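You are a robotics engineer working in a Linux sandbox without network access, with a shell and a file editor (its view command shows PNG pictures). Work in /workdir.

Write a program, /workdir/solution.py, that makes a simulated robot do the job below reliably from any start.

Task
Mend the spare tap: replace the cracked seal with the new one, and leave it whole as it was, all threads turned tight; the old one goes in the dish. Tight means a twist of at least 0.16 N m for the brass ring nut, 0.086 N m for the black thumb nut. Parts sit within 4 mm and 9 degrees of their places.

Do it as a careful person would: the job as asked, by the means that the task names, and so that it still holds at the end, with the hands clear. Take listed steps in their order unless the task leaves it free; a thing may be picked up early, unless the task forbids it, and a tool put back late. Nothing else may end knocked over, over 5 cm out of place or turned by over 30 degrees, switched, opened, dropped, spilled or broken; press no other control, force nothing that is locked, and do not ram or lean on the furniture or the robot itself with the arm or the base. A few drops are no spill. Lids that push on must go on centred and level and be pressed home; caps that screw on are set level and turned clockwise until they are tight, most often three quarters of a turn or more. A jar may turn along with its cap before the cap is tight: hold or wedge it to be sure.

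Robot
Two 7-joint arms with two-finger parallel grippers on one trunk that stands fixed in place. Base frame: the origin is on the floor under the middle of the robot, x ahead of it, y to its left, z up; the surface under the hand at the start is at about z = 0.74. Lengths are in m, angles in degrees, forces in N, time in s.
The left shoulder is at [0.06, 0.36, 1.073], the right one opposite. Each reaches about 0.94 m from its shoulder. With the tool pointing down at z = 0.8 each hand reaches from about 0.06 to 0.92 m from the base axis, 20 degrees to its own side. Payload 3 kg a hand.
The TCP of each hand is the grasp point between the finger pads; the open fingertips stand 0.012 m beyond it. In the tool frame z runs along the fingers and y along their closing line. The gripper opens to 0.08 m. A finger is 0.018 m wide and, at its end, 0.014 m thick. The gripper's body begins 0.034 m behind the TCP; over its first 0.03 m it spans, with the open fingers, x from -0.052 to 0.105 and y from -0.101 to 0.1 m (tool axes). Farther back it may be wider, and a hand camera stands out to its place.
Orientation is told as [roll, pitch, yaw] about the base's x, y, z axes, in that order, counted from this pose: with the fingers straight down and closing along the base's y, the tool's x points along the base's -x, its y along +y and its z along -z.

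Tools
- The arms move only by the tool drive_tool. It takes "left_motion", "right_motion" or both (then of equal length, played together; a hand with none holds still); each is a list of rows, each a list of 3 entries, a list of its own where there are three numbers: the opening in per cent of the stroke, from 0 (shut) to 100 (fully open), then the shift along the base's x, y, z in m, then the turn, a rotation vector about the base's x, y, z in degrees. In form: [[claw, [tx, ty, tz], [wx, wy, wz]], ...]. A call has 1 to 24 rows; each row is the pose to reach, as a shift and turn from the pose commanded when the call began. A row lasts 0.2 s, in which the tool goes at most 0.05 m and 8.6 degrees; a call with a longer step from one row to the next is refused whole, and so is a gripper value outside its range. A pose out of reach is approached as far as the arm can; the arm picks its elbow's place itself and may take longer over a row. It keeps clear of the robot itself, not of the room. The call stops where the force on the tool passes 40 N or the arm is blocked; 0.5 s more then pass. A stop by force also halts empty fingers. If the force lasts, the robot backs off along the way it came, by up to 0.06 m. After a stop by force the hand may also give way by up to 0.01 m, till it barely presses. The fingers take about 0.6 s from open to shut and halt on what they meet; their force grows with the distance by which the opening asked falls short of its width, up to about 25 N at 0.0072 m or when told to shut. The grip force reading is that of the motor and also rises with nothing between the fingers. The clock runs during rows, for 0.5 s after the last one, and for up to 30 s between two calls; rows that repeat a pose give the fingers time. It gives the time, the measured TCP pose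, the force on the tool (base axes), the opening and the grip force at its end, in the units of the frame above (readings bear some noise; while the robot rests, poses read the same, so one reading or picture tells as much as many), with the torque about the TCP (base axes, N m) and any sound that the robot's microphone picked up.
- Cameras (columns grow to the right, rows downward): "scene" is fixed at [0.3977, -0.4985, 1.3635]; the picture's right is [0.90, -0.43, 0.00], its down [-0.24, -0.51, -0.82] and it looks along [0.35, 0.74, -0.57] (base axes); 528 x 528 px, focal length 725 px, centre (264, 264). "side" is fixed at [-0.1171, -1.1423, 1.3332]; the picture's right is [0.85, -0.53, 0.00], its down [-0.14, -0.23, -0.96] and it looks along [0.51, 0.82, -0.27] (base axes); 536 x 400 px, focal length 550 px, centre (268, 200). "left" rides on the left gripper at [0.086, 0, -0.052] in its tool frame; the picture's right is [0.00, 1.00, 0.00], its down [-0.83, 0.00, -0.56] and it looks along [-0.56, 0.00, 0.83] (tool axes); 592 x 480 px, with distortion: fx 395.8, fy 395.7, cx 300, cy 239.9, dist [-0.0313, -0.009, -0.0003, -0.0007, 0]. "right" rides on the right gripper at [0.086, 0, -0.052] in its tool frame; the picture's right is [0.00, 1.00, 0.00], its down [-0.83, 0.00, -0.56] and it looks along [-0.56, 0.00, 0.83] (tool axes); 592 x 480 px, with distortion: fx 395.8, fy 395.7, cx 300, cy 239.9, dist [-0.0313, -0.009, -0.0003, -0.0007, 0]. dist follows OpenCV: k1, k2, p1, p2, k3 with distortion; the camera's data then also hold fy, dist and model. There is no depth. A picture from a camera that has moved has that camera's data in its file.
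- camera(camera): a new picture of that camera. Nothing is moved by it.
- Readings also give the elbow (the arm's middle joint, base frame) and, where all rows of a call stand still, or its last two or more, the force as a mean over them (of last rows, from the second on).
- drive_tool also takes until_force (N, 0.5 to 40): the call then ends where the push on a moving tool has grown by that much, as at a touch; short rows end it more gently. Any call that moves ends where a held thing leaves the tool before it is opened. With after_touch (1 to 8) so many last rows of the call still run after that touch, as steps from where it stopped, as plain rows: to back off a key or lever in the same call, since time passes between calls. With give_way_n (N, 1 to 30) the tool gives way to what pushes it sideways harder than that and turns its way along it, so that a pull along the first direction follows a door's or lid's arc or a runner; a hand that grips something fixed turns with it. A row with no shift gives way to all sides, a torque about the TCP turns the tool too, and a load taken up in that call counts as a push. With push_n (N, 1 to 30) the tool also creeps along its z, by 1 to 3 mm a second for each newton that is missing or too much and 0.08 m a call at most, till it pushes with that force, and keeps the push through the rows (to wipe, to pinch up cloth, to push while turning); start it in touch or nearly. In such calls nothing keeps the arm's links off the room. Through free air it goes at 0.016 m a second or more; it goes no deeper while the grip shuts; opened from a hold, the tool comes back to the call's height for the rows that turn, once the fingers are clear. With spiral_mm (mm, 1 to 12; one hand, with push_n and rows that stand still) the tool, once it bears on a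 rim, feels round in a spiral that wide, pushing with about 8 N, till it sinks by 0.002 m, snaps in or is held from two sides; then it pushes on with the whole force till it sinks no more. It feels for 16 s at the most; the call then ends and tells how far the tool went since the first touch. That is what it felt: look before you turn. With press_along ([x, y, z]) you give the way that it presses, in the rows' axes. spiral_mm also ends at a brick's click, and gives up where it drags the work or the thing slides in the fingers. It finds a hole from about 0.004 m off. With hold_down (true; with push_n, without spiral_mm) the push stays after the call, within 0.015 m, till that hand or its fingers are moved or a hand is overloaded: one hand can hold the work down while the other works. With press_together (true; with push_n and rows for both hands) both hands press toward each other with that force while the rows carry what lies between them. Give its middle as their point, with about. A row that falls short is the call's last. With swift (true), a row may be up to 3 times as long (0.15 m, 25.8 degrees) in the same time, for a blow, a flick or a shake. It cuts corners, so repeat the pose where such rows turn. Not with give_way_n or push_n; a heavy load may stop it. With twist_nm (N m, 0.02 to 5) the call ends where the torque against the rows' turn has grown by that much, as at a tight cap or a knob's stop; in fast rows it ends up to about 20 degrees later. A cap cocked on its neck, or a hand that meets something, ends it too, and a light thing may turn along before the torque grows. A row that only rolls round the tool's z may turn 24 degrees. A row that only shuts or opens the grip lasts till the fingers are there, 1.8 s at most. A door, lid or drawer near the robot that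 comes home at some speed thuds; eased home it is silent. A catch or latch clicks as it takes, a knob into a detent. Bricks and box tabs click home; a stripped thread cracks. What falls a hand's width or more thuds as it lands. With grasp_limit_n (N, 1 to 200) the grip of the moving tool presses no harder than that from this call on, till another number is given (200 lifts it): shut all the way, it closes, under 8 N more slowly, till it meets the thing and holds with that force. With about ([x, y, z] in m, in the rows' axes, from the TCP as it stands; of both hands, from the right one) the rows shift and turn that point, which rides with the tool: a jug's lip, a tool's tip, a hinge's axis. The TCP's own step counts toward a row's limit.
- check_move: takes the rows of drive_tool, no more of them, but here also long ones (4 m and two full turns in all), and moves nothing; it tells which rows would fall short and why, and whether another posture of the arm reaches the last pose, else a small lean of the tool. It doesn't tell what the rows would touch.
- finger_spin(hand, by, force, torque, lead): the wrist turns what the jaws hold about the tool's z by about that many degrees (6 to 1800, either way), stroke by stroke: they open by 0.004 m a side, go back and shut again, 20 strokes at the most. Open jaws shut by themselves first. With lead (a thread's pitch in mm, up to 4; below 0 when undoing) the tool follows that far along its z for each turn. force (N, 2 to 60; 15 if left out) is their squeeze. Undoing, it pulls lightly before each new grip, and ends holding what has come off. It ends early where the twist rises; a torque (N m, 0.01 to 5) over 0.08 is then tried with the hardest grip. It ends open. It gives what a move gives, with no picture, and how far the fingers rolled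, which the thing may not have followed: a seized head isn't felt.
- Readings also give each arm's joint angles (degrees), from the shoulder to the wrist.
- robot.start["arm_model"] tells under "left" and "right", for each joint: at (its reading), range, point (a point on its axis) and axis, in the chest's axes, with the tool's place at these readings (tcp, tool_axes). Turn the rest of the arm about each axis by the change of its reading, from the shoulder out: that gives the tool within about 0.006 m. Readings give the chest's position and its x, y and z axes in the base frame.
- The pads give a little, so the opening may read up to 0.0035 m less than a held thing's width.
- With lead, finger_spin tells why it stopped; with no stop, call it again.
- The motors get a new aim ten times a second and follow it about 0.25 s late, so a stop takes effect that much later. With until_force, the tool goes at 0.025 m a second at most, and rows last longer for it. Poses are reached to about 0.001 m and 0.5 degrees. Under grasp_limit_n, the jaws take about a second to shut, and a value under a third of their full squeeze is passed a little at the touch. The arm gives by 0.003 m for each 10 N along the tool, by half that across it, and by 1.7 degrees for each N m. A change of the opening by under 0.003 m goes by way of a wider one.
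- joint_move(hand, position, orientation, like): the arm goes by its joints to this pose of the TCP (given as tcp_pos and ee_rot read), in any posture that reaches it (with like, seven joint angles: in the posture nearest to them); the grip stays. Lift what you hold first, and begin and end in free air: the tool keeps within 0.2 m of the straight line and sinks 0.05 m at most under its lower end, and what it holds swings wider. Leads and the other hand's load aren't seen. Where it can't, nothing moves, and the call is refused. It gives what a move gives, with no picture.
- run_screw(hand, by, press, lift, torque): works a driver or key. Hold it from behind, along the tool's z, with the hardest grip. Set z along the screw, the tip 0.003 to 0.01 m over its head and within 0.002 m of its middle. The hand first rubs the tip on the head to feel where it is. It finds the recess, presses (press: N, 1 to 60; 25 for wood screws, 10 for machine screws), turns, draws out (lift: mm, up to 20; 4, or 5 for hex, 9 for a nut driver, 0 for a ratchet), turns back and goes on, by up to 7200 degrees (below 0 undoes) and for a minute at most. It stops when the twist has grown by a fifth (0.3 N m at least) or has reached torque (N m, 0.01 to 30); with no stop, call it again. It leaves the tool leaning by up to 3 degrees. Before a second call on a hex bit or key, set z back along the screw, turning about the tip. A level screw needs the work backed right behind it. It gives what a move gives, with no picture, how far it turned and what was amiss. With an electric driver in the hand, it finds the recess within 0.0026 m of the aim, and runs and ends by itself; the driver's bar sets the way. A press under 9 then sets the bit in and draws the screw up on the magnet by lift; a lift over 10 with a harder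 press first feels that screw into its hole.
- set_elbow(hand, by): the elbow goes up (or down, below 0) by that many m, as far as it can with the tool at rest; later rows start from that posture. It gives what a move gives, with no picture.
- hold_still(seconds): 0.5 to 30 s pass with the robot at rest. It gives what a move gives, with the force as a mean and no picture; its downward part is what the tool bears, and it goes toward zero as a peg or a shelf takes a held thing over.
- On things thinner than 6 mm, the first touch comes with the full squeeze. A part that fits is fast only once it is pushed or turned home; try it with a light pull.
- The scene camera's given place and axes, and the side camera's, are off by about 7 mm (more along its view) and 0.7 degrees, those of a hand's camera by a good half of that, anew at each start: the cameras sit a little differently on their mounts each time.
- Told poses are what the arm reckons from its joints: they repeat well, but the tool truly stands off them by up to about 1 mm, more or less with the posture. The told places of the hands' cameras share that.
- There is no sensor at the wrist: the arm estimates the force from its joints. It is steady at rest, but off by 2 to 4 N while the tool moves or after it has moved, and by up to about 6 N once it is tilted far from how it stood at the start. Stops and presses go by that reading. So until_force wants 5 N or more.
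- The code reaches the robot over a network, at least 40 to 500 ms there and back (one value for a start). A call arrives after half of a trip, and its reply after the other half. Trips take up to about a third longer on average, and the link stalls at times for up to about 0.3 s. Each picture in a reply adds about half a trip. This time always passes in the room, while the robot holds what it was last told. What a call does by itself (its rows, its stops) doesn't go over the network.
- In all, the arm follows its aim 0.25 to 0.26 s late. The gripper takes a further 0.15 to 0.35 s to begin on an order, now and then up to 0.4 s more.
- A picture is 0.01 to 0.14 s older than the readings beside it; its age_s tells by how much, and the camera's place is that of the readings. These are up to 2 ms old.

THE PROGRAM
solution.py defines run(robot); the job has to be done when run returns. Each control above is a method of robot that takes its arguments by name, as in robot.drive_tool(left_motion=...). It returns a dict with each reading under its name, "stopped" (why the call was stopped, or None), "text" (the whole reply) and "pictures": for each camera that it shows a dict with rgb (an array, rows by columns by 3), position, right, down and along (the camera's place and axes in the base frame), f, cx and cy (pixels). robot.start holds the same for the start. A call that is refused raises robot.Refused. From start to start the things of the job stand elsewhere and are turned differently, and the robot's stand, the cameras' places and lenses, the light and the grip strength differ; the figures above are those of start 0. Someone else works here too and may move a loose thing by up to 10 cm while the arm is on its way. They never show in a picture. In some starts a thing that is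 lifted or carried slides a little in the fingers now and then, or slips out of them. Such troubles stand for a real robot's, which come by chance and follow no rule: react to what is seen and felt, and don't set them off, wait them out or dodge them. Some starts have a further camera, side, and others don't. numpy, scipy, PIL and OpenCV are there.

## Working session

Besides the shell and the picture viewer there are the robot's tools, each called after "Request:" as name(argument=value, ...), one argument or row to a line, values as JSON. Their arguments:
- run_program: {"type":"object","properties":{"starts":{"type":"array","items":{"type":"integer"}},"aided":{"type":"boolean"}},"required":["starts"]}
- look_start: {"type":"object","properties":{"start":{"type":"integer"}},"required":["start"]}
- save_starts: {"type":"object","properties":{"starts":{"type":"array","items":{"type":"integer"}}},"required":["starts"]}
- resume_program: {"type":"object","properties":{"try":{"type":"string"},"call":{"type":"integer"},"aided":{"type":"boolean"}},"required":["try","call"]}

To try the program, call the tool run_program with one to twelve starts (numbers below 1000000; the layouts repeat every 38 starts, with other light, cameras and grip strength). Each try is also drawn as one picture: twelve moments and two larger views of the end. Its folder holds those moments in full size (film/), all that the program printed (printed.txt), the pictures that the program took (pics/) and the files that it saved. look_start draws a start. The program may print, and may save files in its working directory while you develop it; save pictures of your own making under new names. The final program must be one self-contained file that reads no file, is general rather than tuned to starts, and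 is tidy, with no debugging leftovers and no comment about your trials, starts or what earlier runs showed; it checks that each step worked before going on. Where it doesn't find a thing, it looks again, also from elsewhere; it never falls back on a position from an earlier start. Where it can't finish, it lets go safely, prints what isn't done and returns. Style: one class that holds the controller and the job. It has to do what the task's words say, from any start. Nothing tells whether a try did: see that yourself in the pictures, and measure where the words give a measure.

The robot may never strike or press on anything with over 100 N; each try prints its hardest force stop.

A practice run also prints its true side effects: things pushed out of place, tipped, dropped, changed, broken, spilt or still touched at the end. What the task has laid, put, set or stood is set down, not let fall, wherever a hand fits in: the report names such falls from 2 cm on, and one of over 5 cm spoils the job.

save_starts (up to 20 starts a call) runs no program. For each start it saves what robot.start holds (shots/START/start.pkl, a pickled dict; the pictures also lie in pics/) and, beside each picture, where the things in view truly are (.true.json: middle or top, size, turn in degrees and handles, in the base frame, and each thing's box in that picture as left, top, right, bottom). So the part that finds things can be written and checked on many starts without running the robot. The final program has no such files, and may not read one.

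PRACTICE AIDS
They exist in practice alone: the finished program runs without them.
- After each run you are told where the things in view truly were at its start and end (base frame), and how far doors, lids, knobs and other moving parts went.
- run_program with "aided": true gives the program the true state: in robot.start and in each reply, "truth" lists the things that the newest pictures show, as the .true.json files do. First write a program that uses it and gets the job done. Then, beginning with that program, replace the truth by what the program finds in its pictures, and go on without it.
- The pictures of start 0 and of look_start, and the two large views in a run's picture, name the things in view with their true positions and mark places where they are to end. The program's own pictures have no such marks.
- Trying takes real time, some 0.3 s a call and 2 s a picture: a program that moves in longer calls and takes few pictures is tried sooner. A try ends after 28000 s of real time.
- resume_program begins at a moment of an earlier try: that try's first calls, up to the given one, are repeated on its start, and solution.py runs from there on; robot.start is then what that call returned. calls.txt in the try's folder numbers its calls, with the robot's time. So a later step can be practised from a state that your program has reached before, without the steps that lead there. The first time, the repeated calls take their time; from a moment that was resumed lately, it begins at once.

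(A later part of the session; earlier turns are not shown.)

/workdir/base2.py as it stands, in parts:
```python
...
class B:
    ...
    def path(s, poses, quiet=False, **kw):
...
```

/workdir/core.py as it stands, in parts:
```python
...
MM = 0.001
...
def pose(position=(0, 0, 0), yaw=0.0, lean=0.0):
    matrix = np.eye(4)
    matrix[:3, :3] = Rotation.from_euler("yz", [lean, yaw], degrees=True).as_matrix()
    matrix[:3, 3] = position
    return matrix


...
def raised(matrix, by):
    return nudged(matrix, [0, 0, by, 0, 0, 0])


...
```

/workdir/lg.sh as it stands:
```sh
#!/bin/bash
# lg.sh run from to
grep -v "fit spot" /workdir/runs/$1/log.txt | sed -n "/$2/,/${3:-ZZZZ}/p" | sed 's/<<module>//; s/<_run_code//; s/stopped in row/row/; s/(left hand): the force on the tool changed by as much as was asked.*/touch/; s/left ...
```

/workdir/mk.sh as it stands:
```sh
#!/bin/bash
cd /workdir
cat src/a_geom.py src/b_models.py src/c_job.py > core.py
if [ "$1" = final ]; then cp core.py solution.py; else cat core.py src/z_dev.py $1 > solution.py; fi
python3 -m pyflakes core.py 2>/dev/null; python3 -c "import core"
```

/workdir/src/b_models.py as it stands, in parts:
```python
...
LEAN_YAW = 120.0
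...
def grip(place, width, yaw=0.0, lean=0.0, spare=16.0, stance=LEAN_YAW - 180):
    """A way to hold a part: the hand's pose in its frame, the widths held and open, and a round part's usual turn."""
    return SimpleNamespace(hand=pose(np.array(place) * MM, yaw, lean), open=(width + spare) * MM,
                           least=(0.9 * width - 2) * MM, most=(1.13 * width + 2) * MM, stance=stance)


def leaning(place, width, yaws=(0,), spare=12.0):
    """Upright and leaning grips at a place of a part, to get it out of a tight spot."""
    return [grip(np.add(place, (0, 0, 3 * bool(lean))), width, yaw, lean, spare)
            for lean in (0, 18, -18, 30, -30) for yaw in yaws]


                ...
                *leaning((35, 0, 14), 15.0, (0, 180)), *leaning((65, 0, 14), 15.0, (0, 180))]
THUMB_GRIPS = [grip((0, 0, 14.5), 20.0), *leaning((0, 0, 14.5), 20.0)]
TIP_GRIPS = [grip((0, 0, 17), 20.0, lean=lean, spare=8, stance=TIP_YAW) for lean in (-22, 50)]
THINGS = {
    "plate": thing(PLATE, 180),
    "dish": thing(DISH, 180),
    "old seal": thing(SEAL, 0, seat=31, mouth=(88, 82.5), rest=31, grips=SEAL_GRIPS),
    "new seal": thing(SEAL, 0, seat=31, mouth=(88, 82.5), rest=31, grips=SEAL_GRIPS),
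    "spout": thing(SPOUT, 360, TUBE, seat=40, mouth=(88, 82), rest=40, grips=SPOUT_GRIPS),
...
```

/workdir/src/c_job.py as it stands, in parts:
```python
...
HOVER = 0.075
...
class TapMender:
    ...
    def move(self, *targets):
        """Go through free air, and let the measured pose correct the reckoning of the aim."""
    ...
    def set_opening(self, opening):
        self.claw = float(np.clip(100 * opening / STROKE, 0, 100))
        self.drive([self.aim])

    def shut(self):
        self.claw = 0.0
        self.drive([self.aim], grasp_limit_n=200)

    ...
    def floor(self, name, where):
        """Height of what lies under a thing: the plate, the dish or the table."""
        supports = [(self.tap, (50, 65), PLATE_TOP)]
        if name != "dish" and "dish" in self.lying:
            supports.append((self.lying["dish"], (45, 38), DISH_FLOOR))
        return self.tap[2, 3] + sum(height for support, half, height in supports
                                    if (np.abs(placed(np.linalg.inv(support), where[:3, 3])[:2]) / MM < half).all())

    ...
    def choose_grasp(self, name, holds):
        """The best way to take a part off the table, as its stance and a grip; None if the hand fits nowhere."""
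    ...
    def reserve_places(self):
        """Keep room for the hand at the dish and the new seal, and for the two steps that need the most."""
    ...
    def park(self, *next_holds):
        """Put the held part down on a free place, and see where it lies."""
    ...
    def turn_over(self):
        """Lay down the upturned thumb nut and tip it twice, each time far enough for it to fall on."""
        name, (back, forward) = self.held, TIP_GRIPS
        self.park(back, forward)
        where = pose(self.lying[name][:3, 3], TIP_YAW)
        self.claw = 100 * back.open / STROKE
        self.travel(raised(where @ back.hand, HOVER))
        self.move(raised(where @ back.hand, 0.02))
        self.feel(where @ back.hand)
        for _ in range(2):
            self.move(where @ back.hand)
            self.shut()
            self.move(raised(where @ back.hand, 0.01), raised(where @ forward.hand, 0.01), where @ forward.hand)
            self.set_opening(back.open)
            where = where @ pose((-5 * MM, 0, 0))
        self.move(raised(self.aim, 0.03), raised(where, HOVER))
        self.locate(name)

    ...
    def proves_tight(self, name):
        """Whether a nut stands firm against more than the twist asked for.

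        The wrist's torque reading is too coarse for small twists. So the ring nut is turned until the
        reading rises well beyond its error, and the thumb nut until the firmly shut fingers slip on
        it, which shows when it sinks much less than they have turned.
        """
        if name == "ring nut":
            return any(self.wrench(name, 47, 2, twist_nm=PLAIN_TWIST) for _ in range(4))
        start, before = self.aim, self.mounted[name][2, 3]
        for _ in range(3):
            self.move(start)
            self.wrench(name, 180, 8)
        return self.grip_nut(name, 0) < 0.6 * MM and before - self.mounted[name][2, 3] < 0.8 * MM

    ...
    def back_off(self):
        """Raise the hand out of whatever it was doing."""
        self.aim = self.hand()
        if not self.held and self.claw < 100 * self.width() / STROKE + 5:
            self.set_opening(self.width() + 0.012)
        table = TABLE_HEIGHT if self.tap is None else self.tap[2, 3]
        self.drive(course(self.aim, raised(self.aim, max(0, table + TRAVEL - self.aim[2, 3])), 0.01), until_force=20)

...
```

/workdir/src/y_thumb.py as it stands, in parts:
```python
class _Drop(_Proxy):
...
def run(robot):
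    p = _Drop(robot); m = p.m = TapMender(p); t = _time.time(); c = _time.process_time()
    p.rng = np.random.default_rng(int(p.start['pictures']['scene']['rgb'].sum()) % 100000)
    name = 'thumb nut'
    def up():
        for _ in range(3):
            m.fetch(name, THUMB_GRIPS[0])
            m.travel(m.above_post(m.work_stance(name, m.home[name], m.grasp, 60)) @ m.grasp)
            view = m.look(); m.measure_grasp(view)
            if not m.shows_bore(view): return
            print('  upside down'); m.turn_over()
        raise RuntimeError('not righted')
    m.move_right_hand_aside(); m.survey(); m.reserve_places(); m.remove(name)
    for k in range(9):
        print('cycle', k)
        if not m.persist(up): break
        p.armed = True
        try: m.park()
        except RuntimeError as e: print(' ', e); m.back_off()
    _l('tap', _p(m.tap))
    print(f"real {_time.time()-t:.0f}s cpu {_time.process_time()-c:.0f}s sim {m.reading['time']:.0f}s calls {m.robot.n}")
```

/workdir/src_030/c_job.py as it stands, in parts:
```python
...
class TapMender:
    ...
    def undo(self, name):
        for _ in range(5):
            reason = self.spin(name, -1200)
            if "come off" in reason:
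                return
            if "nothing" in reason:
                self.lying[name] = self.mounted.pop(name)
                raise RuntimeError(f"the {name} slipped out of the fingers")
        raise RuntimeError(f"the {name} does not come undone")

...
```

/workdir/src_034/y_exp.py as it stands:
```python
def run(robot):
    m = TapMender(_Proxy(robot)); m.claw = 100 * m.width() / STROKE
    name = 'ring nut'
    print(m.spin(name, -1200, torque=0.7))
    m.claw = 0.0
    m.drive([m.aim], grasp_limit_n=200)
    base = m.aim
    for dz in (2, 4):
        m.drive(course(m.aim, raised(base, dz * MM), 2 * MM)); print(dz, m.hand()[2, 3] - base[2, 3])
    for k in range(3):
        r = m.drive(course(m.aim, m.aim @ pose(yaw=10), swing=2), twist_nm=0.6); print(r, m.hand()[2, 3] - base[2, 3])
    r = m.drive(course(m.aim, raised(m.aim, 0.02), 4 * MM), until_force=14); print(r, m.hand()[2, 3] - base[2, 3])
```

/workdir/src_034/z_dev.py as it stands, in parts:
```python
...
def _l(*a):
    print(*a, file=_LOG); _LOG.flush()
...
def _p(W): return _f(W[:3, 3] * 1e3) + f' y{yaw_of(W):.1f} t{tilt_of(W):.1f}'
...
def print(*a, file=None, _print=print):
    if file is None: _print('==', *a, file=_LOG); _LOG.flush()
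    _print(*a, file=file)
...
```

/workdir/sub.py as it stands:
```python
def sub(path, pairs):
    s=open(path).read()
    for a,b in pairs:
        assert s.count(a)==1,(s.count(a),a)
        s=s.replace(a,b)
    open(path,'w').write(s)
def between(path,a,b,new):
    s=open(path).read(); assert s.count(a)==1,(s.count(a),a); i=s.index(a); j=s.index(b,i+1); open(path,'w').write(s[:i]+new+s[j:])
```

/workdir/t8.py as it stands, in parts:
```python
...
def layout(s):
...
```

Request:
run_program(
  starts=[100,101,102,103,104,105],
  aided=true,
)

```text
start 100: the program ran to its end; ended at 451 s after 140 calls; force stops 0; side effects: none; picture: runs/035_start100/film.png
truly, at the start (base frame, m): new seal middle [0.744, -0.083, 0.744], turned -39.0 degrees; swivel spout middle [0.759, 0.063, 0.814], turned -125.0 degrees; chrome handle middle [0.761, 0.115, 0.858], turned -90.0 degrees; brass ring nut middle [0.795, 0.115, 0.832], turned -90.0 degrees; chrome dome middle [0.795, 0.115, 0.845], turned -90.0 degrees; black thumb nut middle [0.795, 0.115, 0.871], turned -90.0 degrees; cracked seal middle [0.795, 0.115, 0.775], turned -90.0 degrees; dish inside top [0.644, 0.169, 0.744], turned 62.0 degrees; short siphon middle [0.76, -0.17, 0.827], turned -90.0 degrees; air valve middle [0.64, -0.19, 0.756], turned -90.0 degrees; dish middle [0.644, 0.169, 0.751], turned 62.0 degrees; wooden valve holder middle [0.64, -0.19, 0.748], turned -90.0 degrees; pump chamber middle [0.725, -0.27, 0.764], turned -90.0 degrees; wooden siphon holder middle [0.76, -0.17, 0.77], turned -90.0 degrees; neck gasket middle [0.635, -0.285, 0.747], turned -90.0 degrees; small pump flask middle [0.76, -0.423, 0.817], turned -90.0 degrees
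truly, at the end (base frame, m): new seal middle [0.744, -0.083, 0.744], turned -39.0 degrees; swivel spout middle [0.759, 0.063, 0.814], turned -125.0 degrees; chrome handle middle [0.761, 0.115, 0.857], turned -90.0 degrees; brass ring nut middle [0.795, 0.115, 0.832], turned -90.0 degrees; chrome dome middle [0.795, 0.115, 0.845], turned -90.0 degrees; black thumb nut middle [0.796, 0.161, 0.763], turned 100.0 degrees; cracked seal middle [0.795, 0.115, 0.775], turned -90.0 degrees; dish inside top [0.644, 0.169, 0.744], turned 62.0 degrees; tap leaflet middle [0.944, 0.224, 0.883], turned -89.0 degrees; dish middle [0.644, 0.169, 0.751], turned 62.0 degrees; short siphon middle [0.76, -0.17, 0.827], turned -90.0 degrees; wooden siphon holder middle [0.76, -0.17, 0.77], turned -90.0 degrees; flask spout middle [0.616, -0.405, 0.751], turned -170.0 degrees; air valve middle [0.64, -0.19, 0.756], turned -90.0 degrees; wooden valve holder middle [0.64, -0.19, 0.748], turned -90.0 degrees; neck gasket middle [0.635, -0.285, 0.747], turned -90.0 degrees
truly, parts that move: door lever turns from 0 (shut) to 40 (open) degrees: -0 at the start, -0 to -0 on the way, -0 at the end
cycle 0
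  >> dropping the thumb nut
  the thumb nut slipped out of the fingers
cycle 1
  >> dropping the thumb nut
  the thumb nut slipped out of the fingers
cycle 2
  the thumb nut slipped out of the fingers
  >> dropping the thumb nut
  the thumb nut slipped out of the fingers
cycle 3
  there is no room to take hold of the thumb nut
  there is no room to take hold of the thumb nut
  there is no room to take hold of the thumb nut
  there is no room to take hold of the thumb nut
  there is no room to take hold of the thumb nut
  there is no room to take hold of the thumb nut
real 713s cpu 57s sim 451s calls 140

start 101: the program ran to its end; ended at 407 s after 102 calls; force stops 0; side effects: none; picture: runs/035_start101/film.png
truly, at the start (base frame, m): new seal middle [0.759, -0.05, 0.744], turned 39.0 degrees; swivel spout middle [0.759, 0.063, 0.814], turned -125.0 degrees; chrome handle middle [0.761, 0.115, 0.858], turned -90.0 degrees; brass ring nut middle [0.795, 0.115, 0.832], turned -90.0 degrees; chrome dome middle [0.795, 0.115, 0.845], turned -90.0 degrees; black thumb nut middle [0.795, 0.115, 0.871], turned -90.0 degrees; cracked seal middle [0.795, 0.115, 0.775], turned -90.0 degrees; dish inside top [0.686, 0.26, 0.744], turned 19.0 degrees; short siphon middle [0.76, -0.17, 0.827], turned -90.0 degrees; dish middle [0.686, 0.26, 0.751], turned 19.0 degrees; air valve middle [0.64, -0.19, 0.756], turned -90.0 degrees; wooden valve holder middle [0.64, -0.19, 0.748], turned -90.0 degrees
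truly, at the end (base frame, m): new seal middle [0.759, -0.05, 0.744], turned 39.0 degrees; swivel spout middle [0.759, 0.063, 0.814], turned -125.0 degrees; chrome handle middle [0.761, 0.115, 0.858], turned -90.0 degrees; brass ring nut middle [0.795, 0.115, 0.832], turned -90.0 degrees; chrome dome middle [0.795, 0.115, 0.845], turned -90.0 degrees; black thumb nut middle [0.794, 0.178, 0.763], turned 0.0 degrees; cracked seal middle [0.795, 0.115, 0.775], turned -90.0 degrees; dish inside top [0.686, 0.26, 0.744], turned 19.0 degrees; tap leaflet middle [0.95, 0.25, 0.883], turned -91.0 degrees; dish middle [0.686, 0.26, 0.751], turned 19.0 degrees; short siphon middle [0.76, -0.17, 0.827], turned -90.0 degrees; wooden siphon holder middle [0.76, -0.17, 0.77], turned -90.0 degrees; flask spout middle [0.616, -0.405, 0.751], turned -170.0 degrees; air valve middle [0.64, -0.19, 0.756], turned -90.0 degrees; wooden valve holder middle [0.64, -0.19, 0.748], turned -90.0 degrees; neck gasket middle [0.635, -0.285, 0.747], turned -90.0 degrees
truly, parts that move: door lever turns from 0 (shut) to 40 (open) degrees: -0 at the start, -0 to -0 on the way, -0 at the end
cycle 0
  >> dropping the thumb nut
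  the thumb nut slipped out of the fingers
cycle 1
  there is no room to take hold of the thumb nut
  there is no room to take hold of the thumb nut
  there is no room to take hold of the thumb nut
  there is no room to take hold of the thumb nut
  there is no room to take hold of the thumb nut
  there is no room to take hold of the thumb nut
real 639s cpu 47s sim 407s calls 102

start 102: the program ran to its end; ended at 498 s after 156 calls; force stops 0; side effects: none; picture: runs/035_start102/film.png
truly, at the start (base frame, m): new seal middle [0.648, 0.015, 0.744], turned 110.0 degrees; swivel spout middle [0.759, 0.063, 0.814], turned -125.0 degrees; chrome handle middle [0.761, 0.115, 0.858], turned -90.0 degrees; brass ring nut middle [0.795, 0.115, 0.832], turned -90.0 degrees; chrome dome middle [0.795, 0.115, 0.845], turned -90.0 degrees; black thumb nut middle [0.795, 0.115, 0.871], turned -90.0 degrees; cracked seal middle [0.795, 0.115, 0.775], turned -90.0 degrees; dish inside top [0.666, 0.153, 0.744], turned 171.0 degrees; short siphon middle [0.76, -0.17, 0.827], turned -90.0 degrees; air valve middle [0.64, -0.19, 0.756], turned -90.0 degrees; wooden valve holder middle [0.64, -0.19, 0.748], turned -90.0 degrees; neck gasket middle [0.635, -0.285, 0.747], turned -90.0 degrees; pump chamber middle [0.725, -0.27, 0.764], turned -90.0 degrees; wooden siphon holder middle [0.76, -0.17, 0.77], turned -90.0 degrees; flask spout middle [0.616, -0.405, 0.751], turned -170.0 degrees; small pump flask middle [0.76, -0.424, 0.817], turned -90.0 degrees
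truly, at the end (base frame, m): new seal middle [0.648, 0.015, 0.744], turned 110.0 degrees; swivel spout middle [0.759, 0.063, 0.814], turned -125.0 degrees; chrome handle middle [0.761, 0.115, 0.855], turned -90.0 degrees; brass ring nut middle [0.795, 0.115, 0.832], turned -90.0 degrees; chrome dome middle [0.795, 0.115, 0.845], turned -90.0 degrees; black thumb nut middle [0.783, 0.174, 0.763], turned 102.0 degrees; cracked seal middle [0.795, 0.115, 0.775], turned -90.0 degrees; dish inside top [0.666, 0.153, 0.744], turned 171.0 degrees; dish middle [0.666, 0.153, 0.751], turned 171.0 degrees; tap leaflet middle [0.941, 0.284, 0.883], turned -89.0 degrees; short siphon middle [0.76, -0.17, 0.827], turned -90.0 degrees; wooden siphon holder middle [0.76, -0.17, 0.77], turned -90.0 degrees; flask spout middle [0.616, -0.405, 0.751], turned -170.0 degrees; air valve middle [0.64, -0.19, 0.756], turned -90.0 degrees; wooden valve holder middle [0.64, -0.19, 0.748], turned -90.0 degrees; neck gasket middle [0.635, -0.285, 0.747], turned -90.0 degrees
truly, parts that move: door lever turns from 0 (shut) to 40 (open) degrees: -0 at the start, -0 to -0 on the way, -0 at the end
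cycle 0
  >> dropping the thumb nut
  the thumb nut slipped out of the fingers
cycle 1
  >> dropping the thumb nut
  the thumb nut slipped out of the fingers
cycle 2
  >> dropping the thumb nut
  the thumb nut slipped out of the fingers
cycle 3
  >> dropping the thumb nut
  the thumb nut slipped out of the fingers
cycle 4
  >> dropping the thumb nut
  the thumb nut slipped out of the fingers
cycle 5
  there is no room to take hold of the thumb nut
  there is no room to take hold of the thumb nut
  there is no room to take hold of the thumb nut
  there is no room to take hold of the thumb nut
  there is no room to take hold of the thumb nut
  there is no room to take hold of the thumb nut
real 756s cpu 61s sim 497s calls 156

start 103: the program ran to its end; ended at 704 s after 224 calls; force stops 0; side effects: mt thumb on the floor; picture: runs/035_start103/film.png
truly, at the start (base frame, m): new seal middle [0.668, 0.038, 0.744], turned 91.0 degrees; swivel spout middle [0.759, 0.063, 0.814], turned -125.0 degrees; chrome handle middle [0.761, 0.115, 0.858], turned -90.0 degrees; brass ring nut middle [0.795, 0.115, 0.832], turned -90.0 degrees; chrome dome middle [0.795, 0.115, 0.845], turned -90.0 degrees; black thumb nut middle [0.795, 0.115, 0.871], turned -90.0 degrees; cracked seal middle [0.795, 0.115, 0.775], turned -90.0 degrees; dish inside top [0.745, 0.268, 0.744], turned -90.0 degrees; short siphon middle [0.76, -0.17, 0.827], turned -90.0 degrees; air valve middle [0.64, -0.19, 0.756], turned -90.0 degrees; wooden valve holder middle [0.64, -0.19, 0.748], turned -90.0 degrees; door lever middle [0.489, 0.772, 1.021], turned to -0.0 degrees (shut 0.0, open 40.0); neck gasket middle [0.635, -0.285, 0.747], turned -90.0 degrees; pump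 chamber middle [0.725, -0.27, 0.764], turned -90.0 degrees; wooden siphon holder middle [0.76, -0.17, 0.77], turned -90.0 degrees; dish middle [0.745, 0.268, 0.751], turned -90.0 degrees
truly, at the end (base frame, m): new seal middle [0.668, 0.038, 0.744], turned 91.0 degrees; swivel spout middle [0.759, 0.063, 0.814], turned -125.0 degrees; chrome handle middle [0.761, 0.115, 0.855], turned -90.0 degrees; brass ring nut middle [0.795, 0.115, 0.832], turned -90.0 degrees; chrome dome middle [0.795, 0.115, 0.845], turned -90.0 degrees; black thumb nut middle [0.389, 0.373, 0.01], turned 23.0 degrees; cracked seal middle [0.795, 0.115, 0.775], turned -90.0 degrees; dish inside top [0.745, 0.268, 0.744], turned -90.0 degrees; dish middle [0.745, 0.268, 0.751], turned -90.0 degrees; tap leaflet middle [0.933, 0.229, 0.883], turned -89.0 degrees; short siphon middle [0.76, -0.17, 0.827], turned -90.0 degrees; flask spout middle [0.616, -0.405, 0.751], turned -170.0 degrees; wooden siphon holder middle [0.76, -0.17, 0.77], turned -90.0 degrees; neck gasket middle [0.635, -0.285, 0.747], turned -90.0 degrees; small pump flask middle [0.76, -0.424, 0.817], turned -90.0 degrees
truly, parts that move: door lever turns from 0 (shut) to 40 (open) degrees: -0 at the start, -0 to -0 on the way, -0 at the end
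cycle 0
  >> dropping the thumb nut
  the thumb nut slipped out of the fingers
cycle 1
  the thumb nut is nowhere to be seen
  the thumb nut is nowhere to be seen
  the thumb nut is nowhere to be seen
  the thumb nut is nowhere to be seen
  the thumb nut is nowhere to be seen
  the thumb nut is nowhere to be seen
real 948s cpu 108s sim 703s calls 224

start 104: the program ran to its end; ended at 608 s after 205 calls; force stops 0; side effects: none; picture: runs/035_start104/film.png
truly, at the start (base frame, m): new seal middle [0.699, 0.073, 0.744], turned 106.0 degrees; swivel spout middle [0.759, 0.063, 0.814], turned -125.0 degrees; chrome handle middle [0.761, 0.115, 0.858], turned -90.0 degrees; brass ring nut middle [0.795, 0.115, 0.832], turned -90.0 degrees; chrome dome middle [0.795, 0.115, 0.845], turned -90.0 degrees; black thumb nut middle [0.795, 0.115, 0.871], turned -90.0 degrees; cracked seal middle [0.795, 0.115, 0.775], turned -90.0 degrees; dish inside top [0.666, 0.21, 0.744], turned -127.0 degrees; short siphon middle [0.76, -0.17, 0.827], turned -90.0 degrees; air valve middle [0.64, -0.19, 0.756], turned -90.0 degrees; wooden valve holder middle [0.64, -0.19, 0.748], turned -90.0 degrees; pump chamber middle [0.725, -0.27, 0.764], turned -90.0 degrees; wooden siphon holder middle [0.76, -0.17, 0.77], turned -90.0 degrees; neck gasket middle [0.635, -0.285, 0.747], turned -90.0 degrees; small pump flask middle [0.76, -0.423, 0.817], turned -90.0 degrees; dish middle [0.666, 0.21, 0.751], turned -127.0 degrees
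truly, at the end (base frame, m): new seal middle [0.699, 0.073, 0.744], turned 106.0 degrees; swivel spout middle [0.759, 0.063, 0.814], turned -125.0 degrees; chrome handle middle [0.761, 0.115, 0.855], turned -90.0 degrees; brass ring nut middle [0.795, 0.115, 0.832], turned -90.0 degrees; chrome dome middle [0.795, 0.115, 0.845], turned -90.0 degrees; black thumb nut middle [0.814, 0.564, 0.747], turned 179.0 degrees; cracked seal middle [0.795, 0.115, 0.775], turned -90.0 degrees; dish inside top [0.666, 0.21, 0.744], turned -127.0 degrees; tap leaflet middle [0.945, 0.32, 0.883], turned -90.0 degrees; door lever middle [0.489, 0.772, 1.021], turned to -0.0 degrees (shut 0.0, open 40.0); dish middle [0.666, 0.21, 0.751], turned -127.0 degrees; flask spout middle [0.616, -0.405, 0.751], turned -170.0 degrees; neck gasket middle [0.635, -0.285, 0.747], turned -90.0 degrees; small pump flask middle [0.76, -0.423, 0.817], turned -90.0 degrees
truly, parts that move: door lever turns from 0 (shut) to 40 (open) degrees: -0 at the start, -0 to -0 on the way, -0 at the end
cycle 0
  >> dropping the thumb nut
  the thumb nut slipped out of the fingers
cycle 1
  the thumb nut is nowhere to be seen
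  there is no room to take hold of the thumb nut
  the thumb nut is nowhere to be seen
  there is no room to take hold of the thumb nut
  there is no room to take hold of the thumb nut
  there is no room to take hold of the thumb nut
real 854s cpu 82s sim 608s calls 205

start 105: the program ran to its end; ended at 668 s after 230 calls; force stops 0; side effects: none; picture: runs/035_start105/film.png
truly, at the start (base frame, m): new seal middle [0.674, 0.149, 0.744], turned 85.0 degrees; swivel spout middle [0.759, 0.063, 0.814], turned -125.0 degrees; chrome handle middle [0.761, 0.115, 0.858], turned -90.0 degrees; brass ring nut middle [0.795, 0.115, 0.832], turned -90.0 degrees; chrome dome middle [0.795, 0.115, 0.845], turned -90.0 degrees; black thumb nut middle [0.795, 0.115, 0.871], turned -90.0 degrees; cracked seal middle [0.795, 0.115, 0.775], turned -90.0 degrees; dish inside top [0.737, 0.279, 0.744], turned -81.0 degrees; short siphon middle [0.76, -0.17, 0.827], turned -90.0 degrees; air valve middle [0.64, -0.19, 0.756], turned -90.0 degrees; wooden valve holder middle [0.64, -0.19, 0.748], turned -90.0 degrees; neck gasket middle [0.635, -0.285, 0.747], turned -90.0 degrees; pump chamber middle [0.725, -0.27, 0.764], turned -90.0 degrees; wooden siphon holder middle [0.76, -0.17, 0.77], turned -90.0 degrees; flask spout middle [0.616, -0.405, 0.751], turned -170.0 degrees; small pump flask middle [0.76, -0.423, 0.817], turned -90.0 degrees
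truly, at the end (base frame, m): new seal middle [0.674, 0.149, 0.744], turned 85.0 degrees; swivel spout middle [0.759, 0.063, 0.814], turned -125.0 degrees; chrome handle middle [0.761, 0.115, 0.858], turned -90.0 degrees; brass ring nut middle [0.795, 0.115, 0.832], turned -90.0 degrees; chrome dome middle [0.795, 0.115, 0.845], turned -90.0 degrees; black thumb nut middle [0.138, -0.08, 0.056], turned -147.0 degrees; cracked seal middle [0.795, 0.115, 0.775], turned -90.0 degrees; dish inside top [0.737, 0.279, 0.744], turned -81.0 degrees; dish middle [0.737, 0.279, 0.751], turned -81.0 degrees; tap leaflet middle [0.959, 0.24, 0.883], turned -91.0 degrees; flask spout middle [0.616, -0.405, 0.751], turned -170.0 degrees; short siphon middle [0.76, -0.17, 0.827], turned -90.0 degrees; neck gasket middle [0.635, -0.285, 0.747], turned -90.0 degrees; small pump flask middle [0.76, -0.423, 0.817], turned -90.0 degrees; wooden siphon holder middle [0.76, -0.17, 0.77], turned -90.0 degrees
truly, parts that move: door lever turns from 0 (shut) to 40 (open) degrees: -0 at the start, -0 to -0 on the way, -0 at the end
cycle 0
  >> dropping the thumb nut
  the thumb nut slipped out of the fingers
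cycle 1
  the thumb nut is nowhere to be seen
  the thumb nut is nowhere to be seen
  the thumb nut is nowhere to be seen
  the thumb nut is nowhere to be seen
  the thumb nut is nowhere to be seen
  the thumb nut is nowhere to be seen
real 986s cpu 107s sim 667s calls 230
```

```bash
cd /workdir; python3 drops.py 035; W=170 ./lg.sh 035_start105 "cycle 0" "#62" | grep -v "fit " | head -40
```

```text
100 #55  cycle 0 | thumb nut hand(1,246,138) -> (0,214) tilt 0 foot 0
100 #71  cycle 1 | thumb nut hand(1,156,148) -> (-1,120) tilt 0 foot 0
100 #88 REAL cycle 2 | thumb nut hand(-50,291,29) -> (-51,290) tilt 0 foot 0
100 #103  cycle 2 | thumb nut hand(0,89,147) -> (0,47) tilt 0 foot 16
101 #55  cycle 0 | thumb nut hand(0,89,148) -> (-2,61) tilt 0 foot 16
102 #55  cycle 0 | thumb nut hand(-34,173,62) -> (-24,132) tilt 0 foot 0
102 #71  cycle 1 | thumb nut hand(-38,195,45) -> (-35,163) tilt 0 foot 0
102 #87  cycle 2 | thumb nut hand(-12,64,148) -> (-70,152) tilt 0 foot 0
102 #103  cycle 3 | thumb nut hand(-39,194,45) -> (-32,163) tilt 0 foot 0
102 #119  cycle 4 | thumb nut hand(-18,86,147) -> (-11,60) tilt 0 foot 16
103 #55  cycle 0 | thumb nut hand(-89,6,157) -> (-406,259) tilt 87 foot -745
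104 #55  cycle 0 | thumb nut hand(0,54,158) -> (18,450) tilt 180 foot 0
105 #55  cycle 0 | thumb nut hand(-70,66,136) -> (-656,-194) tilt 90 foot -698
== cycle 0
#47 280s drive_tool n5 p[654 244.2 830] r[0 0 15.2] F[-2 2 -1] Tz0.08 w49.9 
#48 LOOK look<pick<fetch
#49 282s drive_tool n3 p[654.3 244.7 774.7] r[0 0 15.1] F[-1 -0 -2] Tz0.17 w35.9 
#50 284s drive_tool n6 p[654.2 244.8 754.8] r[0 0 15.1] F[-0 -2 -3] Tz0.09 w35.9 
#51 285s drive_tool n1 grasp=200 p[654.2 244.8 754.8] r[0 0 15.1] F[-0 -1 -3] Tz0.06 w20.3 
 T thumb nut [655 245 747] y-33 t0 f0.74
#52 286s drive_tool n2 p[653.8 244.4 784.6] r[0 0 15.1] F[0 -2 0] Tz-0.08 w20.3 
 T thumb nut [654 245 777] y-33 t0 f0.77
#53 289s drive_tool n13 p[794.3 114.5 909.8] r[0 -0.1 59.8] F[1 1 -0] Tz0.11 w20.3 
 T thumb nut [795 115 902] y11 t0 f0.895
#54 LOOK look<up
>> DROP thumb nut at row 3 of 13
== >> dropping the thumb nut
#55 294s drive_tool n6 p[723.5 180.1 876.5] r[0 0 29.9] F[0 0 -1] Tz-0.12 w28.5 ['heard: thud'] 
 T thumb nut [447 94 323] y178 t154 f0.311
#56 295s drive_tool n1 p[723.5 179.8 876.8] r[0 -0.1 29.9] F[0 -0 -1] Tz-0.21 w0 ['heard: thud'] 
 T thumb nut [138 -80 56] y-146 t90 f0.042
== the thumb nut slipped out of the fingers
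#57 297s drive_tool n1 p[723.6 179.6 876] r[0 -0.1 29.9] F[0 -1 -0] Tz-0.10 w12.1 
#58 300s drive_tool<back_off n7 until=20 p[723.8 179.6 940] r[0 -0.1 29.9] F[-0 1 -2] Tz-0.03 w12.1 
== cycle 1
#59 303s drive_tool n10 p[604.7 203.7 1029.7] r[-0.3 0.1 -0.1] F[1 1 -2] Tz-0.08 w12.1 
#60 LOOK look<search<fetch
#61 307s drive_tool n15 p[704 334.2 989.7] r[-0.3 0.2 -89.7] F[-0 -0 -1] Tz0.05 w12.1 
#62 LOOK look<search<fetch
```

```bash
cd /workdir && python3 - <<'E'
from sub import *
sub('src/b_models.py',[('''THUMB_GRIPS = [grip((0, 0, 14.5), 20.0), *leaning((0, 0, 14.5), 20.0)]''','''THUMB_GRIPS = [grip((0, 0, 14.5), 20.0), *leaning((0, 0, 14.5), 20.0),
               grip((5, 0, 17), 20.0, lean=50, spare=10, stance=LEAN_YAW)]''')])
s=open('src/y_thumb.py').read()
s=s.replace('''        p.armed = True
        try: m.park()
''','''        try:
            if k % 2 == 0: m.turn_over()
            else:
                spot = pose(m.tap[:3, 3] + [p.rng.uniform(-0.03, 0.01), p.rng.uniform(0.042, 0.058), 0.018])
                m.move(raised(m.aim, 0.01)); m.move(pose(np.r_[spot[:2, 3], m.aim[2, 3]], -60)); m.move(raised(m.aim, -0.025)); m.set_opening(0.04) if not setattr(m, 'held', None) else 0
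                m.lost[name] = spot; m.back_off()
''').replace('range(9)','range(5)')
open('src/y_thumb.py','w').write(s)
E
./mk.sh src/y_thumb.py; python3 - <<'E'
import sys; sys.path.insert(0,'/workdir')
from t8 import *
m=layout(25); m.reserve_places(); n='thumb nut'; m.mounted.pop(n)
for y in range(120,-121,-15):
    row=''
    for x in range(60,-141,-15):
        w=pose(m.tap[:3,3]+np.array([x,y,0])*MM); w[2,3]=m.floor(n,w)
        if np.hypot(x,y)<38: row+=' .'; continue
        m.lying[n]=w; c=m.choose_grasp(n,THINGS[n].grips); m.lying.pop(n)
        row+=' X' if c is None else ' %d'%[g is c[1] for g in THINGS[n].grips].index(True)
    print(f'{y:5d}',row)
E
```

```text
  120  X X 3 3 3 0 0 0 0 0 0 X X X
  105  X X X 0 3 3 0 0 0 X 2 0 0 0
   90  X X X X X 0 0 0 0 1 X X 0 0
   75  X X X X X X X X 3 0 0 0 0 0
   60  X X X X 6 5 5 5 X 4 3 3 0 0
   45  X X X X X 6 6 X X X X 3 3 3
   30  X X X . . . X X X X X X 4 4
   15  X X . . . . . X X X X X X 3
    0  X X . . . . . X X X X X X 3
  -15  X X . . . . . X X X X X X 3
  -30  X X X . . . X X X X X X 4 3
  -45  X X X X X X X X X X X X 4 3
  -60  X X X X X X X X X X X X 3 3
  -75  X X X X X X X X X X X X 4 3
  -90  X X X X X X X X X X X X X 3
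 -105  X X X X X X X X X X X X X 3
 -120  X X X X X X X X X X X X X 3
```

```bash
cd /workdir && python3 - <<'E'
s=open('src/y_thumb.py').read()
s=s.replace('if k % 2 == 0: m.turn_over()','if k < 2: m.turn_over()').replace('range(5)','range(4)')
open('src/y_thumb.py','w').write(s)
E
./mk.sh src/y_thumb.py
```

```text
(no output)
```

Request:
run_program(
  starts=[100,103],
  aided=true,
)

```text
start 100: the program ran to its end; ended at 787 s after 284 calls; force stops 0; side effects: none; picture: runs/036_start100/film.png
truly, at the start (base frame, m): new seal middle [0.744, -0.083, 0.744], turned -39.0 degrees; swivel spout middle [0.759, 0.063, 0.814], turned -125.0 degrees; chrome handle middle [0.761, 0.115, 0.858], turned -90.0 degrees; brass ring nut middle [0.795, 0.115, 0.832], turned -90.0 degrees; chrome dome middle [0.795, 0.115, 0.845], turned -90.0 degrees; black thumb nut middle [0.795, 0.115, 0.871], turned -90.0 degrees; cracked seal middle [0.795, 0.115, 0.775], turned -90.0 degrees; dish inside top [0.644, 0.169, 0.744], turned 62.0 degrees; short siphon middle [0.76, -0.17, 0.827], turned -90.0 degrees; air valve middle [0.64, -0.19, 0.756], turned -90.0 degrees; dish middle [0.644, 0.169, 0.751], turned 62.0 degrees; wooden valve holder middle [0.64, -0.19, 0.748], turned -90.0 degrees; pump chamber middle [0.725, -0.27, 0.764], turned -90.0 degrees; wooden siphon holder middle [0.76, -0.17, 0.77], turned -90.0 degrees; neck gasket middle [0.635, -0.285, 0.747], turned -90.0 degrees; small pump flask middle [0.76, -0.423, 0.817], turned -90.0 degrees
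truly, at the end (base frame, m): new seal middle [0.744, -0.083, 0.744], turned -39.0 degrees; swivel spout middle [0.759, 0.063, 0.814], turned -125.0 degrees; chrome handle middle [0.761, 0.115, 0.858], turned -90.0 degrees; brass ring nut middle [0.795, 0.115, 0.832], turned -90.0 degrees; chrome dome middle [0.795, 0.115, 0.845], turned -90.0 degrees; black thumb nut middle [0.718, 0.404, 0.75], turned -40.0 degrees; cracked seal middle [0.795, 0.115, 0.775], turned -90.0 degrees; dish inside top [0.644, 0.169, 0.744], turned 62.0 degrees; dish middle [0.644, 0.169, 0.751], turned 62.0 degrees; tap leaflet middle [0.944, 0.224, 0.883], turned -89.0 degrees; flask spout middle [0.616, -0.405, 0.751], turned -170.0 degrees; neck gasket middle [0.635, -0.285, 0.747], turned -90.0 degrees; door lever middle [0.489, 0.772, 1.021], turned to -0.0 degrees (shut 0.0, open 40.0); small pump flask middle [0.76, -0.423, 0.817], turned -90.0 degrees
truly, parts that move: door lever turns from 0 (shut) to 40 (open) degrees: -0 at the start, -0 to -0 on the way, -0 at the end
cycle 0
  the thumb nut is nowhere to be seen
cycle 1
  the thumb nut is nowhere to be seen
  the thumb nut is nowhere to be seen
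  the thumb nut is nowhere to be seen
  the thumb nut is nowhere to be seen
  the thumb nut is nowhere to be seen
  the thumb nut is nowhere to be seen
real 1005s cpu 121s sim 787s calls 284

start 103: the program ran to its end; ended at 947 s after 320 calls; force stops 0; side effects: none; picture: runs/036_start103/film.png
truly, at the start (base frame, m): new seal middle [0.668, 0.038, 0.744], turned 91.0 degrees; swivel spout middle [0.759, 0.063, 0.814], turned -125.0 degrees; chrome handle middle [0.761, 0.115, 0.858], turned -90.0 degrees; brass ring nut middle [0.795, 0.115, 0.832], turned -90.0 degrees; chrome dome middle [0.795, 0.115, 0.845], turned -90.0 degrees; black thumb nut middle [0.795, 0.115, 0.871], turned -90.0 degrees; cracked seal middle [0.795, 0.115, 0.775], turned -90.0 degrees; dish inside top [0.745, 0.268, 0.744], turned -90.0 degrees; short siphon middle [0.76, -0.17, 0.827], turned -90.0 degrees; air valve middle [0.64, -0.19, 0.756], turned -90.0 degrees; wooden valve holder middle [0.64, -0.19, 0.748], turned -90.0 degrees; door lever middle [0.489, 0.772, 1.021], turned to -0.0 degrees (shut 0.0, open 40.0); neck gasket middle [0.635, -0.285, 0.747], turned -90.0 degrees; pump chamber middle [0.725, -0.27, 0.764], turned -90.0 degrees; wooden siphon holder middle [0.76, -0.17, 0.77], turned -90.0 degrees; dish middle [0.745, 0.268, 0.751], turned -90.0 degrees
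truly, at the end (base frame, m): new seal middle [0.668, 0.038, 0.744], turned 91.0 degrees; swivel spout middle [0.759, 0.063, 0.814], turned -125.0 degrees; chrome handle middle [0.761, 0.115, 0.858], turned -90.0 degrees; brass ring nut middle [0.795, 0.115, 0.832], turned -90.0 degrees; chrome dome middle [0.795, 0.115, 0.845], turned -90.0 degrees; black thumb nut middle [0.586, 0.078, 0.75], turned -48.0 degrees; cracked seal middle [0.795, 0.115, 0.775], turned -90.0 degrees; dish inside top [0.745, 0.268, 0.744], turned -90.0 degrees; dish middle [0.745, 0.268, 0.751], turned -90.0 degrees; tap leaflet middle [0.933, 0.229, 0.883], turned -89.0 degrees; short siphon middle [0.76, -0.17, 0.827], turned -90.0 degrees; flask spout middle [0.616, -0.405, 0.751], turned -170.0 degrees; wooden siphon holder middle [0.76, -0.17, 0.77], turned -90.0 degrees; neck gasket middle [0.635, -0.285, 0.747], turned -90.0 degrees; small pump flask middle [0.76, -0.424, 0.817], turned -90.0 degrees
truly, parts that move: door lever turns from 0 (shut) to 40 (open) degrees: -0 at the start, -0 to -0 on the way, -0 at the end
cycle 0
cycle 1
  the fingers shut at 0 mm, not on the thumb nut
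  the thumb nut is nowhere to be seen
cycle 2
  the thumb nut is nowhere to be seen
  the thumb nut is nowhere to be seen
  the thumb nut is nowhere to be seen
  the thumb nut is nowhere to be seen
  the thumb nut is nowhere to be seen
  the thumb nut is nowhere to be seen
real 1188s cpu 122s sim 946s calls 320
```

```bash
cd /workdir; W=150 ./lg.sh 036_start100 "cycle 0" "#74" | grep -v "fit " | tail -n +11 | head -50; echo; W=150 ./lg.sh 036_start103 "cycle 0" "#112" | grep -v "fit " | tail -n +19| head -90
```

```text
#54 LOOK look<up
#55 291s drive_tool n17 p[726.5 414.6 786.1] r[0.5 0 -0.1] F[1 -0 -1] Tz0.04 w19.7 
 T thumb nut [725 415 778] y-36 t0 f0.771
#56 LOOK look<set_down<park
#57 293s drive_tool n2 p[725.9 414.4 779.5] r[0.5 0 0] F[1 -0 -1] Tz0.05 w19.7 
 T thumb nut [724 415 771] y-35 t0 f0.764
#58 295s drive_tool n7 p[725.8 414.4 755.5] r[0.5 0 0] F[1 0 3] Tz0.06 w19.7 
 T thumb nut [724 415 747] y-35 t0 f0.74
#59 296s drive_tool n1 p[725.5 414.3 753.9] r[0.4 0.5 0] F[1 -1 1] Tz0.06 w35.8 
#60 297s drive_tool n3 p[725.2 414.1 829.2] r[0.4 0.4 0] F[1 0 0] Tz-0.03 w35.8 
#61 LOOK look<park<turn_over
#62 303s drive_tool n20 p[725.9 414.1 832.5] r[-0.2 -21.8 -129.7] F[2 -0 1] Tz-0.01 w27.8 
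#63 304s drive_tool n3 p[725.4 414.2 777.7] r[-0.2 -21.8 -129.7] F[2 -1 1] Tz-0.06 w27.8 
#64 306s drive_tool n6 p[725.4 414 757.1] r[0 -22.1 -130.1] F[2 1 0] Tz0.14 w27.8 
#65 307s drive_tool n2 p[725.5 414.1 757.4] r[0 -22.1 -130.1] F[2 1 0] Tz0.11 w27.8 
#66 308s drive_tool n1 grasp=200 p[725.5 414.1 757.4] r[0 -22.1 -130.1] F[2 1 0] Tz0.11 w20.2 
 T thumb nut [725 414 747] y-35 t0 f0.74
#67 311s drive_tool n12 p[725.4 414 757.5] r[0 49.9 -130] F[1 -0 -2] Tz0.14 w20.2 
 T thumb nut [731 422 754] y-38 t72 f0.741
#68 312s drive_tool n1 p[725.4 414.1 757.4] r[0 49.9 -129.9] F[1 -0 -2] Tz0.13 w28.3 
 T thumb nut [731 420 750] y-43 t87 f0.739
#69 315s drive_tool n10 p[728.1 418.3 758.2] r[0 -22.3 -129.9] F[2 0 2] Tz-0.06 w28.3 
#70 317s drive_tool n1 grasp=200 p[728.2 418.1 758] r[0 -22.2 -129.9] F[2 0 1] Tz0.00 w20.2 
 T thumb nut [730 421 752] y-43 t89 f0.739
#71 320s drive_tool n12 p[728.6 417.6 757.3] r[-0.5 50.1 -130.2] F[1 1 -3] Tz0.24 w20.2 
 T thumb nut [733 423 759] y-29 t161 f0.748
#72 321s drive_tool n1 p[728.6 417.6 757.3] r[-0.5 50.1 -130.2] F[1 0 -3] Tz0.24 w28.1 
 T thumb nut [718 404 750] y-40 t87 f0.739
#73 323s drive_tool n9 p[731.5 422.2 815.6] r[-0.1 -0.1 -130] F[1 -0 -1] Tz-0.01 w28.1 
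#74 328s drive_tool n20 p[706.2 412.1 910.6] r[0.1 0 4.7] F[4 -1 -1] Tz0.06 w28.1 

 T thumb nut [594 84 747] y-36 t0 f0.74
#59 314s drive_tool n1 p[594.4 84.2 753.5] r[1.3 0.6 -0.1] F[1 -0 1] Tz0.05 w35.5 
#60 315s drive_tool n3 p[594.9 84.5 829.7] r[1.3 0.5 0] F[0 -0 0] Tz-0.07 w35.5 
#61 LOOK look<park<turn_over
#62 321s drive_tool n20 p[594.5 83.5 831.8] r[0.3 -22.1 -130.2] F[1 -1 -0] Tz0.02 w27.8 
#63 323s drive_tool n3 p[594.6 83.6 776.8] r[0.3 -22.1 -130.2] F[1 -2 -1] Tz-0.07 w27.8 
#64 325s drive_tool n5 p[594.6 83.6 757.2] r[0.2 -22.1 -130.2] F[1 -1 0] Tz-0.04 w27.8 
#65 326s drive_tool n2 p[594.8 83.8 757.5] r[0.3 -22.1 -130.2] F[2 -1 -0] Tz-0.08 w27.8 
#66 328s drive_tool n1 grasp=200 p[594.8 83.8 757.4] r[0.3 -22.1 -130.2] F[2 -1 -0] Tz-0.09 w20 
 T thumb nut [595 84 747] y-36 t0 f0.74
#67 331s drive_tool n12 p[594.6 84.1 757.4] r[0.1 50 -129.6] F[-0 -2 1] Tz0.19 w20 
 T thumb nut [601 92 754] y-38 t72 f0.741
#68 333s drive_tool n1 p[594.6 84.1 757.2] r[0 50 -129.7] F[0 -2 1] Tz0.20 w28.1 
 T thumb nut [601 90 750] y-38 t87 f0.739
#69 336s drive_tool n11 p[598.4 87.8 757.1] r[-0.1 -22 -130] F[0 -1 -1] Tz-0.10 w28.1 
#70 337s drive_tool n1 grasp=200 p[598.3 87.6 757] r[-0.1 -22 -130] F[-0 -1 -1] Tz-0.08 w20 
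 T thumb nut [601 91 752] y-40 t87 f0.74
#71 340s drive_tool n12 p[598 87.7 756.9] r[0.2 50.2 -129.8] F[0 -1 2] Tz0.24 w20 
 T thumb nut [602 93 759] y-34 t159 f0.749
#72 342s drive_tool n1 p[598.1 87.8 757] r[0.2 50.2 -129.8] F[0 -1 2] Tz0.24 w28.1 
 T thumb nut [581 63 747] y-40 t0 f0.74
#73 345s drive_tool n9 p[601.4 91.8 814.8] r[0.2 0.3 -130.1] F[0 -1 0] Tz-0.02 w28.1 
#74 349s drive_tool n16 p[577.1 92.8 910.1] r[-0.2 -0.3 -27.5] F[1 -1 1] Tz-0.13 w28.1 
#75 LOOK look<inspect<locate
== cycle 1
#76 353s drive_tool n7 p[581.6 62.3 829.8] r[0 0 0.2] F[3 0 1] Tz0.02 w50 
#77 LOOK look<pick<fetch
#78 356s drive_tool n3 p[581.2 62.7 774.5] r[0 0 0.1] F[1 -1 1] Tz0.14 w35.9 
 T thumb nut [576 1 747] y-46 t0 f0.74
#79 358s drive_tool n5 p[581.1 62.2 754] r[0 0 0.1] F[2 -2 0] Tz0.11 w35.9 
 T thumb nut [575 0 747] y-46 t0 f0.74
#80 359s drive_tool n1 grasp=200 p[581.2 62.3 754.2] r[0 0 0.1] F[2 -1 0] Tz0.06 w0 
#81 361s drive_tool n1 p[581.2 62.3 754.2] r[0 0 0.1] F[1 -2 0] Tz0.07 w35.9 
== the fingers shut at 0 mm, not on the thumb nut
#82 362s drive_tool n1 p[581.2 62.3 754.2] r[0 0 0.1] F[1 -2 0] Tz0.04 w48.1 
#83 370s drive_tool<back_off n19 until=20 p[580.7 62.8 940.6] r[0 0 0.2] F[0 -1 0] Tz-0.02 w48.1 
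#84 376s drive_tool n24 p[705.7 113.7 991.3] r[0.1 0 179.8] F[-1 -1 -1] Tz-0.02 w48.1 
#85 377s drive_tool n2 p[706 114.4 990.5] r[0 -0.1 179.9] F[-1 -1 -0] Tz-0.01 w48.1 
#86 LOOK look<search<fetch
#87 384s drive_tool n22 p[559.8 10.3 910.3] r[-0.1 -0.2 -35] F[1 -1 0] Tz0.00 w48.1 
#88 LOOK look<inspect<search
#89 387s drive_tool n8 p[576 -0.9 829.1] r[-0.2 0.1 -0.1] F[0 -0 1] Tz0.10 w50 
#90 LOOK look<pick<fetch
#91 390s drive_tool n3 p[575.7 -0.9 775.1] r[-0.2 0.1 -0.2] F[1 -2 -0] Tz-0.04 w35.9 
#92 392s drive_tool n6 p[576 -1.2 754.9] r[-0.2 0 -0.1] F[2 0 1] Tz0.10 w35.9 
#93 393s drive_tool n1 grasp=200 p[575.9 -1.3 755] r[0.3 -0.2 -0.1] F[2 -0 1] Tz-0.03 w20 
 T thumb nut [575 -1 747] y-46 t0 f0.74
#94 395s drive_tool n2 p[575.6 -1.2 784.5] r[0.3 -0.2 -0.1] F[1 -1 1] Tz-0.11 w20 
 T thumb nut [575 -1 777] y-46 t0 f0.77
#95 398s drive_tool n15 p[795.8 113.7 909.8] r[0.5 -0.1 59.9] F[0 -1 -1] Tz-0.05 w20 
 T thumb nut [795 113 902] y14 t0 f0.895
#96 LOOK look<up
#97 405s drive_tool n13 p[596.1 84.4 785.1] r[0.3 0.3 0.2] F[-0 -1 0] Tz0.12 w20 
 T thumb nut [595 85 777] y-45 t0 f0.77
#98 LOOK look<set_down<park
 T thumb nut [595 84 777] y-45 t0 f0.77
#99 407s drive_tool n2 p[595 84 778.8] r[0.3 0.3 0.2] F[-0 -2 1] Tz0.02 w20 
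 T thumb nut [594 84 771] y-45 t0 f0.764
#100 409s drive_tool n7 p[595.3 84.3 754.9] r[0.3 0.3 -0.3] F[1 0 1] Tz0.12 w20 
 T thumb nut [594 84 747] y-46 t0 f0.74
#101 411s drive_tool n1 p[595.1 84.4 753.6] r[0.3 0.3 -0.3] F[1 -0 -1] Tz-0.02 w35.9 
#102 412s drive_tool n3 p[595.5 84.8 828.3] r[0.3 0.2 -0.3] F[1 -1 0] Tz-0.10 w35.9 
#103 LOOK look<park<turn_over
#104 418s drive_tool n20 p[594.9 83.5 832.1] r[0.2 -22.2 -130.1] F[0 -1 -1] Tz-0.04 w27.8 
#105 420s drive_tool n3 p[594.9 83.4 777] r[-0.1 -21.9 -130] F[1 -2 -1] Tz-0.07 w27.8 
#106 422s drive_tool n5 p[595 83.6 756.8] r[-0.1 -21.9 -130] F[1 -2 -0] Tz0.02 w27.8 
#107 423s drive_tool n2 p[595.1 83.5 757.2] r[-0.1 -21.9 -130] F[1 -1 -0] Tz0.05 w27.8 
#108 424s drive_tool n1 grasp=200 p[595 83.5 757.1] r[-0.1 -21.9 -130] F[1 -1 -0] Tz0.03 w20 
 T thumb nut [595 84 747] y-46 t0 f0.74
#109 428s drive_tool n12 p[594.6 83.8 757.2] r[0 49.8 -130] F[-1 -2 1] Tz0.16 w20 
 T thumb nut [602 93 754] y-43 t71 f0.74
#110 429s drive_tool n1 p[594.7 83.8 757.3] r[0 49.8 -130] F[-1 -2 1] Tz0.11 w28.1 
 T thumb nut [598 91 750] y-41 t87 f0.739
#111 432s drive_tool n10 p[598 87.9 756.9] r[0.3 -21.8 -130.3] F[0 -1 -1] Tz0.02 w28.1 
#112 434s drive_tool n1 grasp=200 p[598 87.6 756.9] r[0.3 -21.8 -130.3] F[1 -1 -1] Tz0.00 w20 
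```

```bash
cd /workdir && python3 - <<'E'
from sub import *
sub('src/c_job.py',[('''        for _ in range(2):
            self.move(where @ back.hand)
            self.shut()
            self.move(raised(where @ back.hand, 0.01), raised(where @ forward.hand, 0.01), where @ forward.hand)
            self.set_opening(back.open)
            where = where @ pose((-5 * MM, 0, 0))
        self.move(raised(self.aim, 0.03), raised(where, HOVER))
''','''        for pivot in (where, where @ pose((-14 * MM, 0, 0))):
            self.move(pivot @ back.hand)
            self.shut()
            self.move(raised(pivot @ back.hand, 0.01), raised(pivot @ forward.hand, 0.01), pivot @ forward.hand)
            self.set_opening(back.open)
        self.move(raised(self.aim, 0.03), raised(where, HOVER))
''')])
s=open('src/y_thumb.py').read()
s=s[:s.index('    for k in range(4):')]+'''    for k in range(3):
        print('cycle', k)
        up(); m.turn_over()
    _l('tap', _p(m.tap))
'''
s=s.replace("    name = 'thumb nut'\n","    name = 'thumb nut'\n    def nosearch(n): raise ValueError('lost')\n    m.search = nosearch\n")
open('src/y_thumb.py','w').write(s)
E
./mk.sh src/y_thumb.py
```

```text
(no output)
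```

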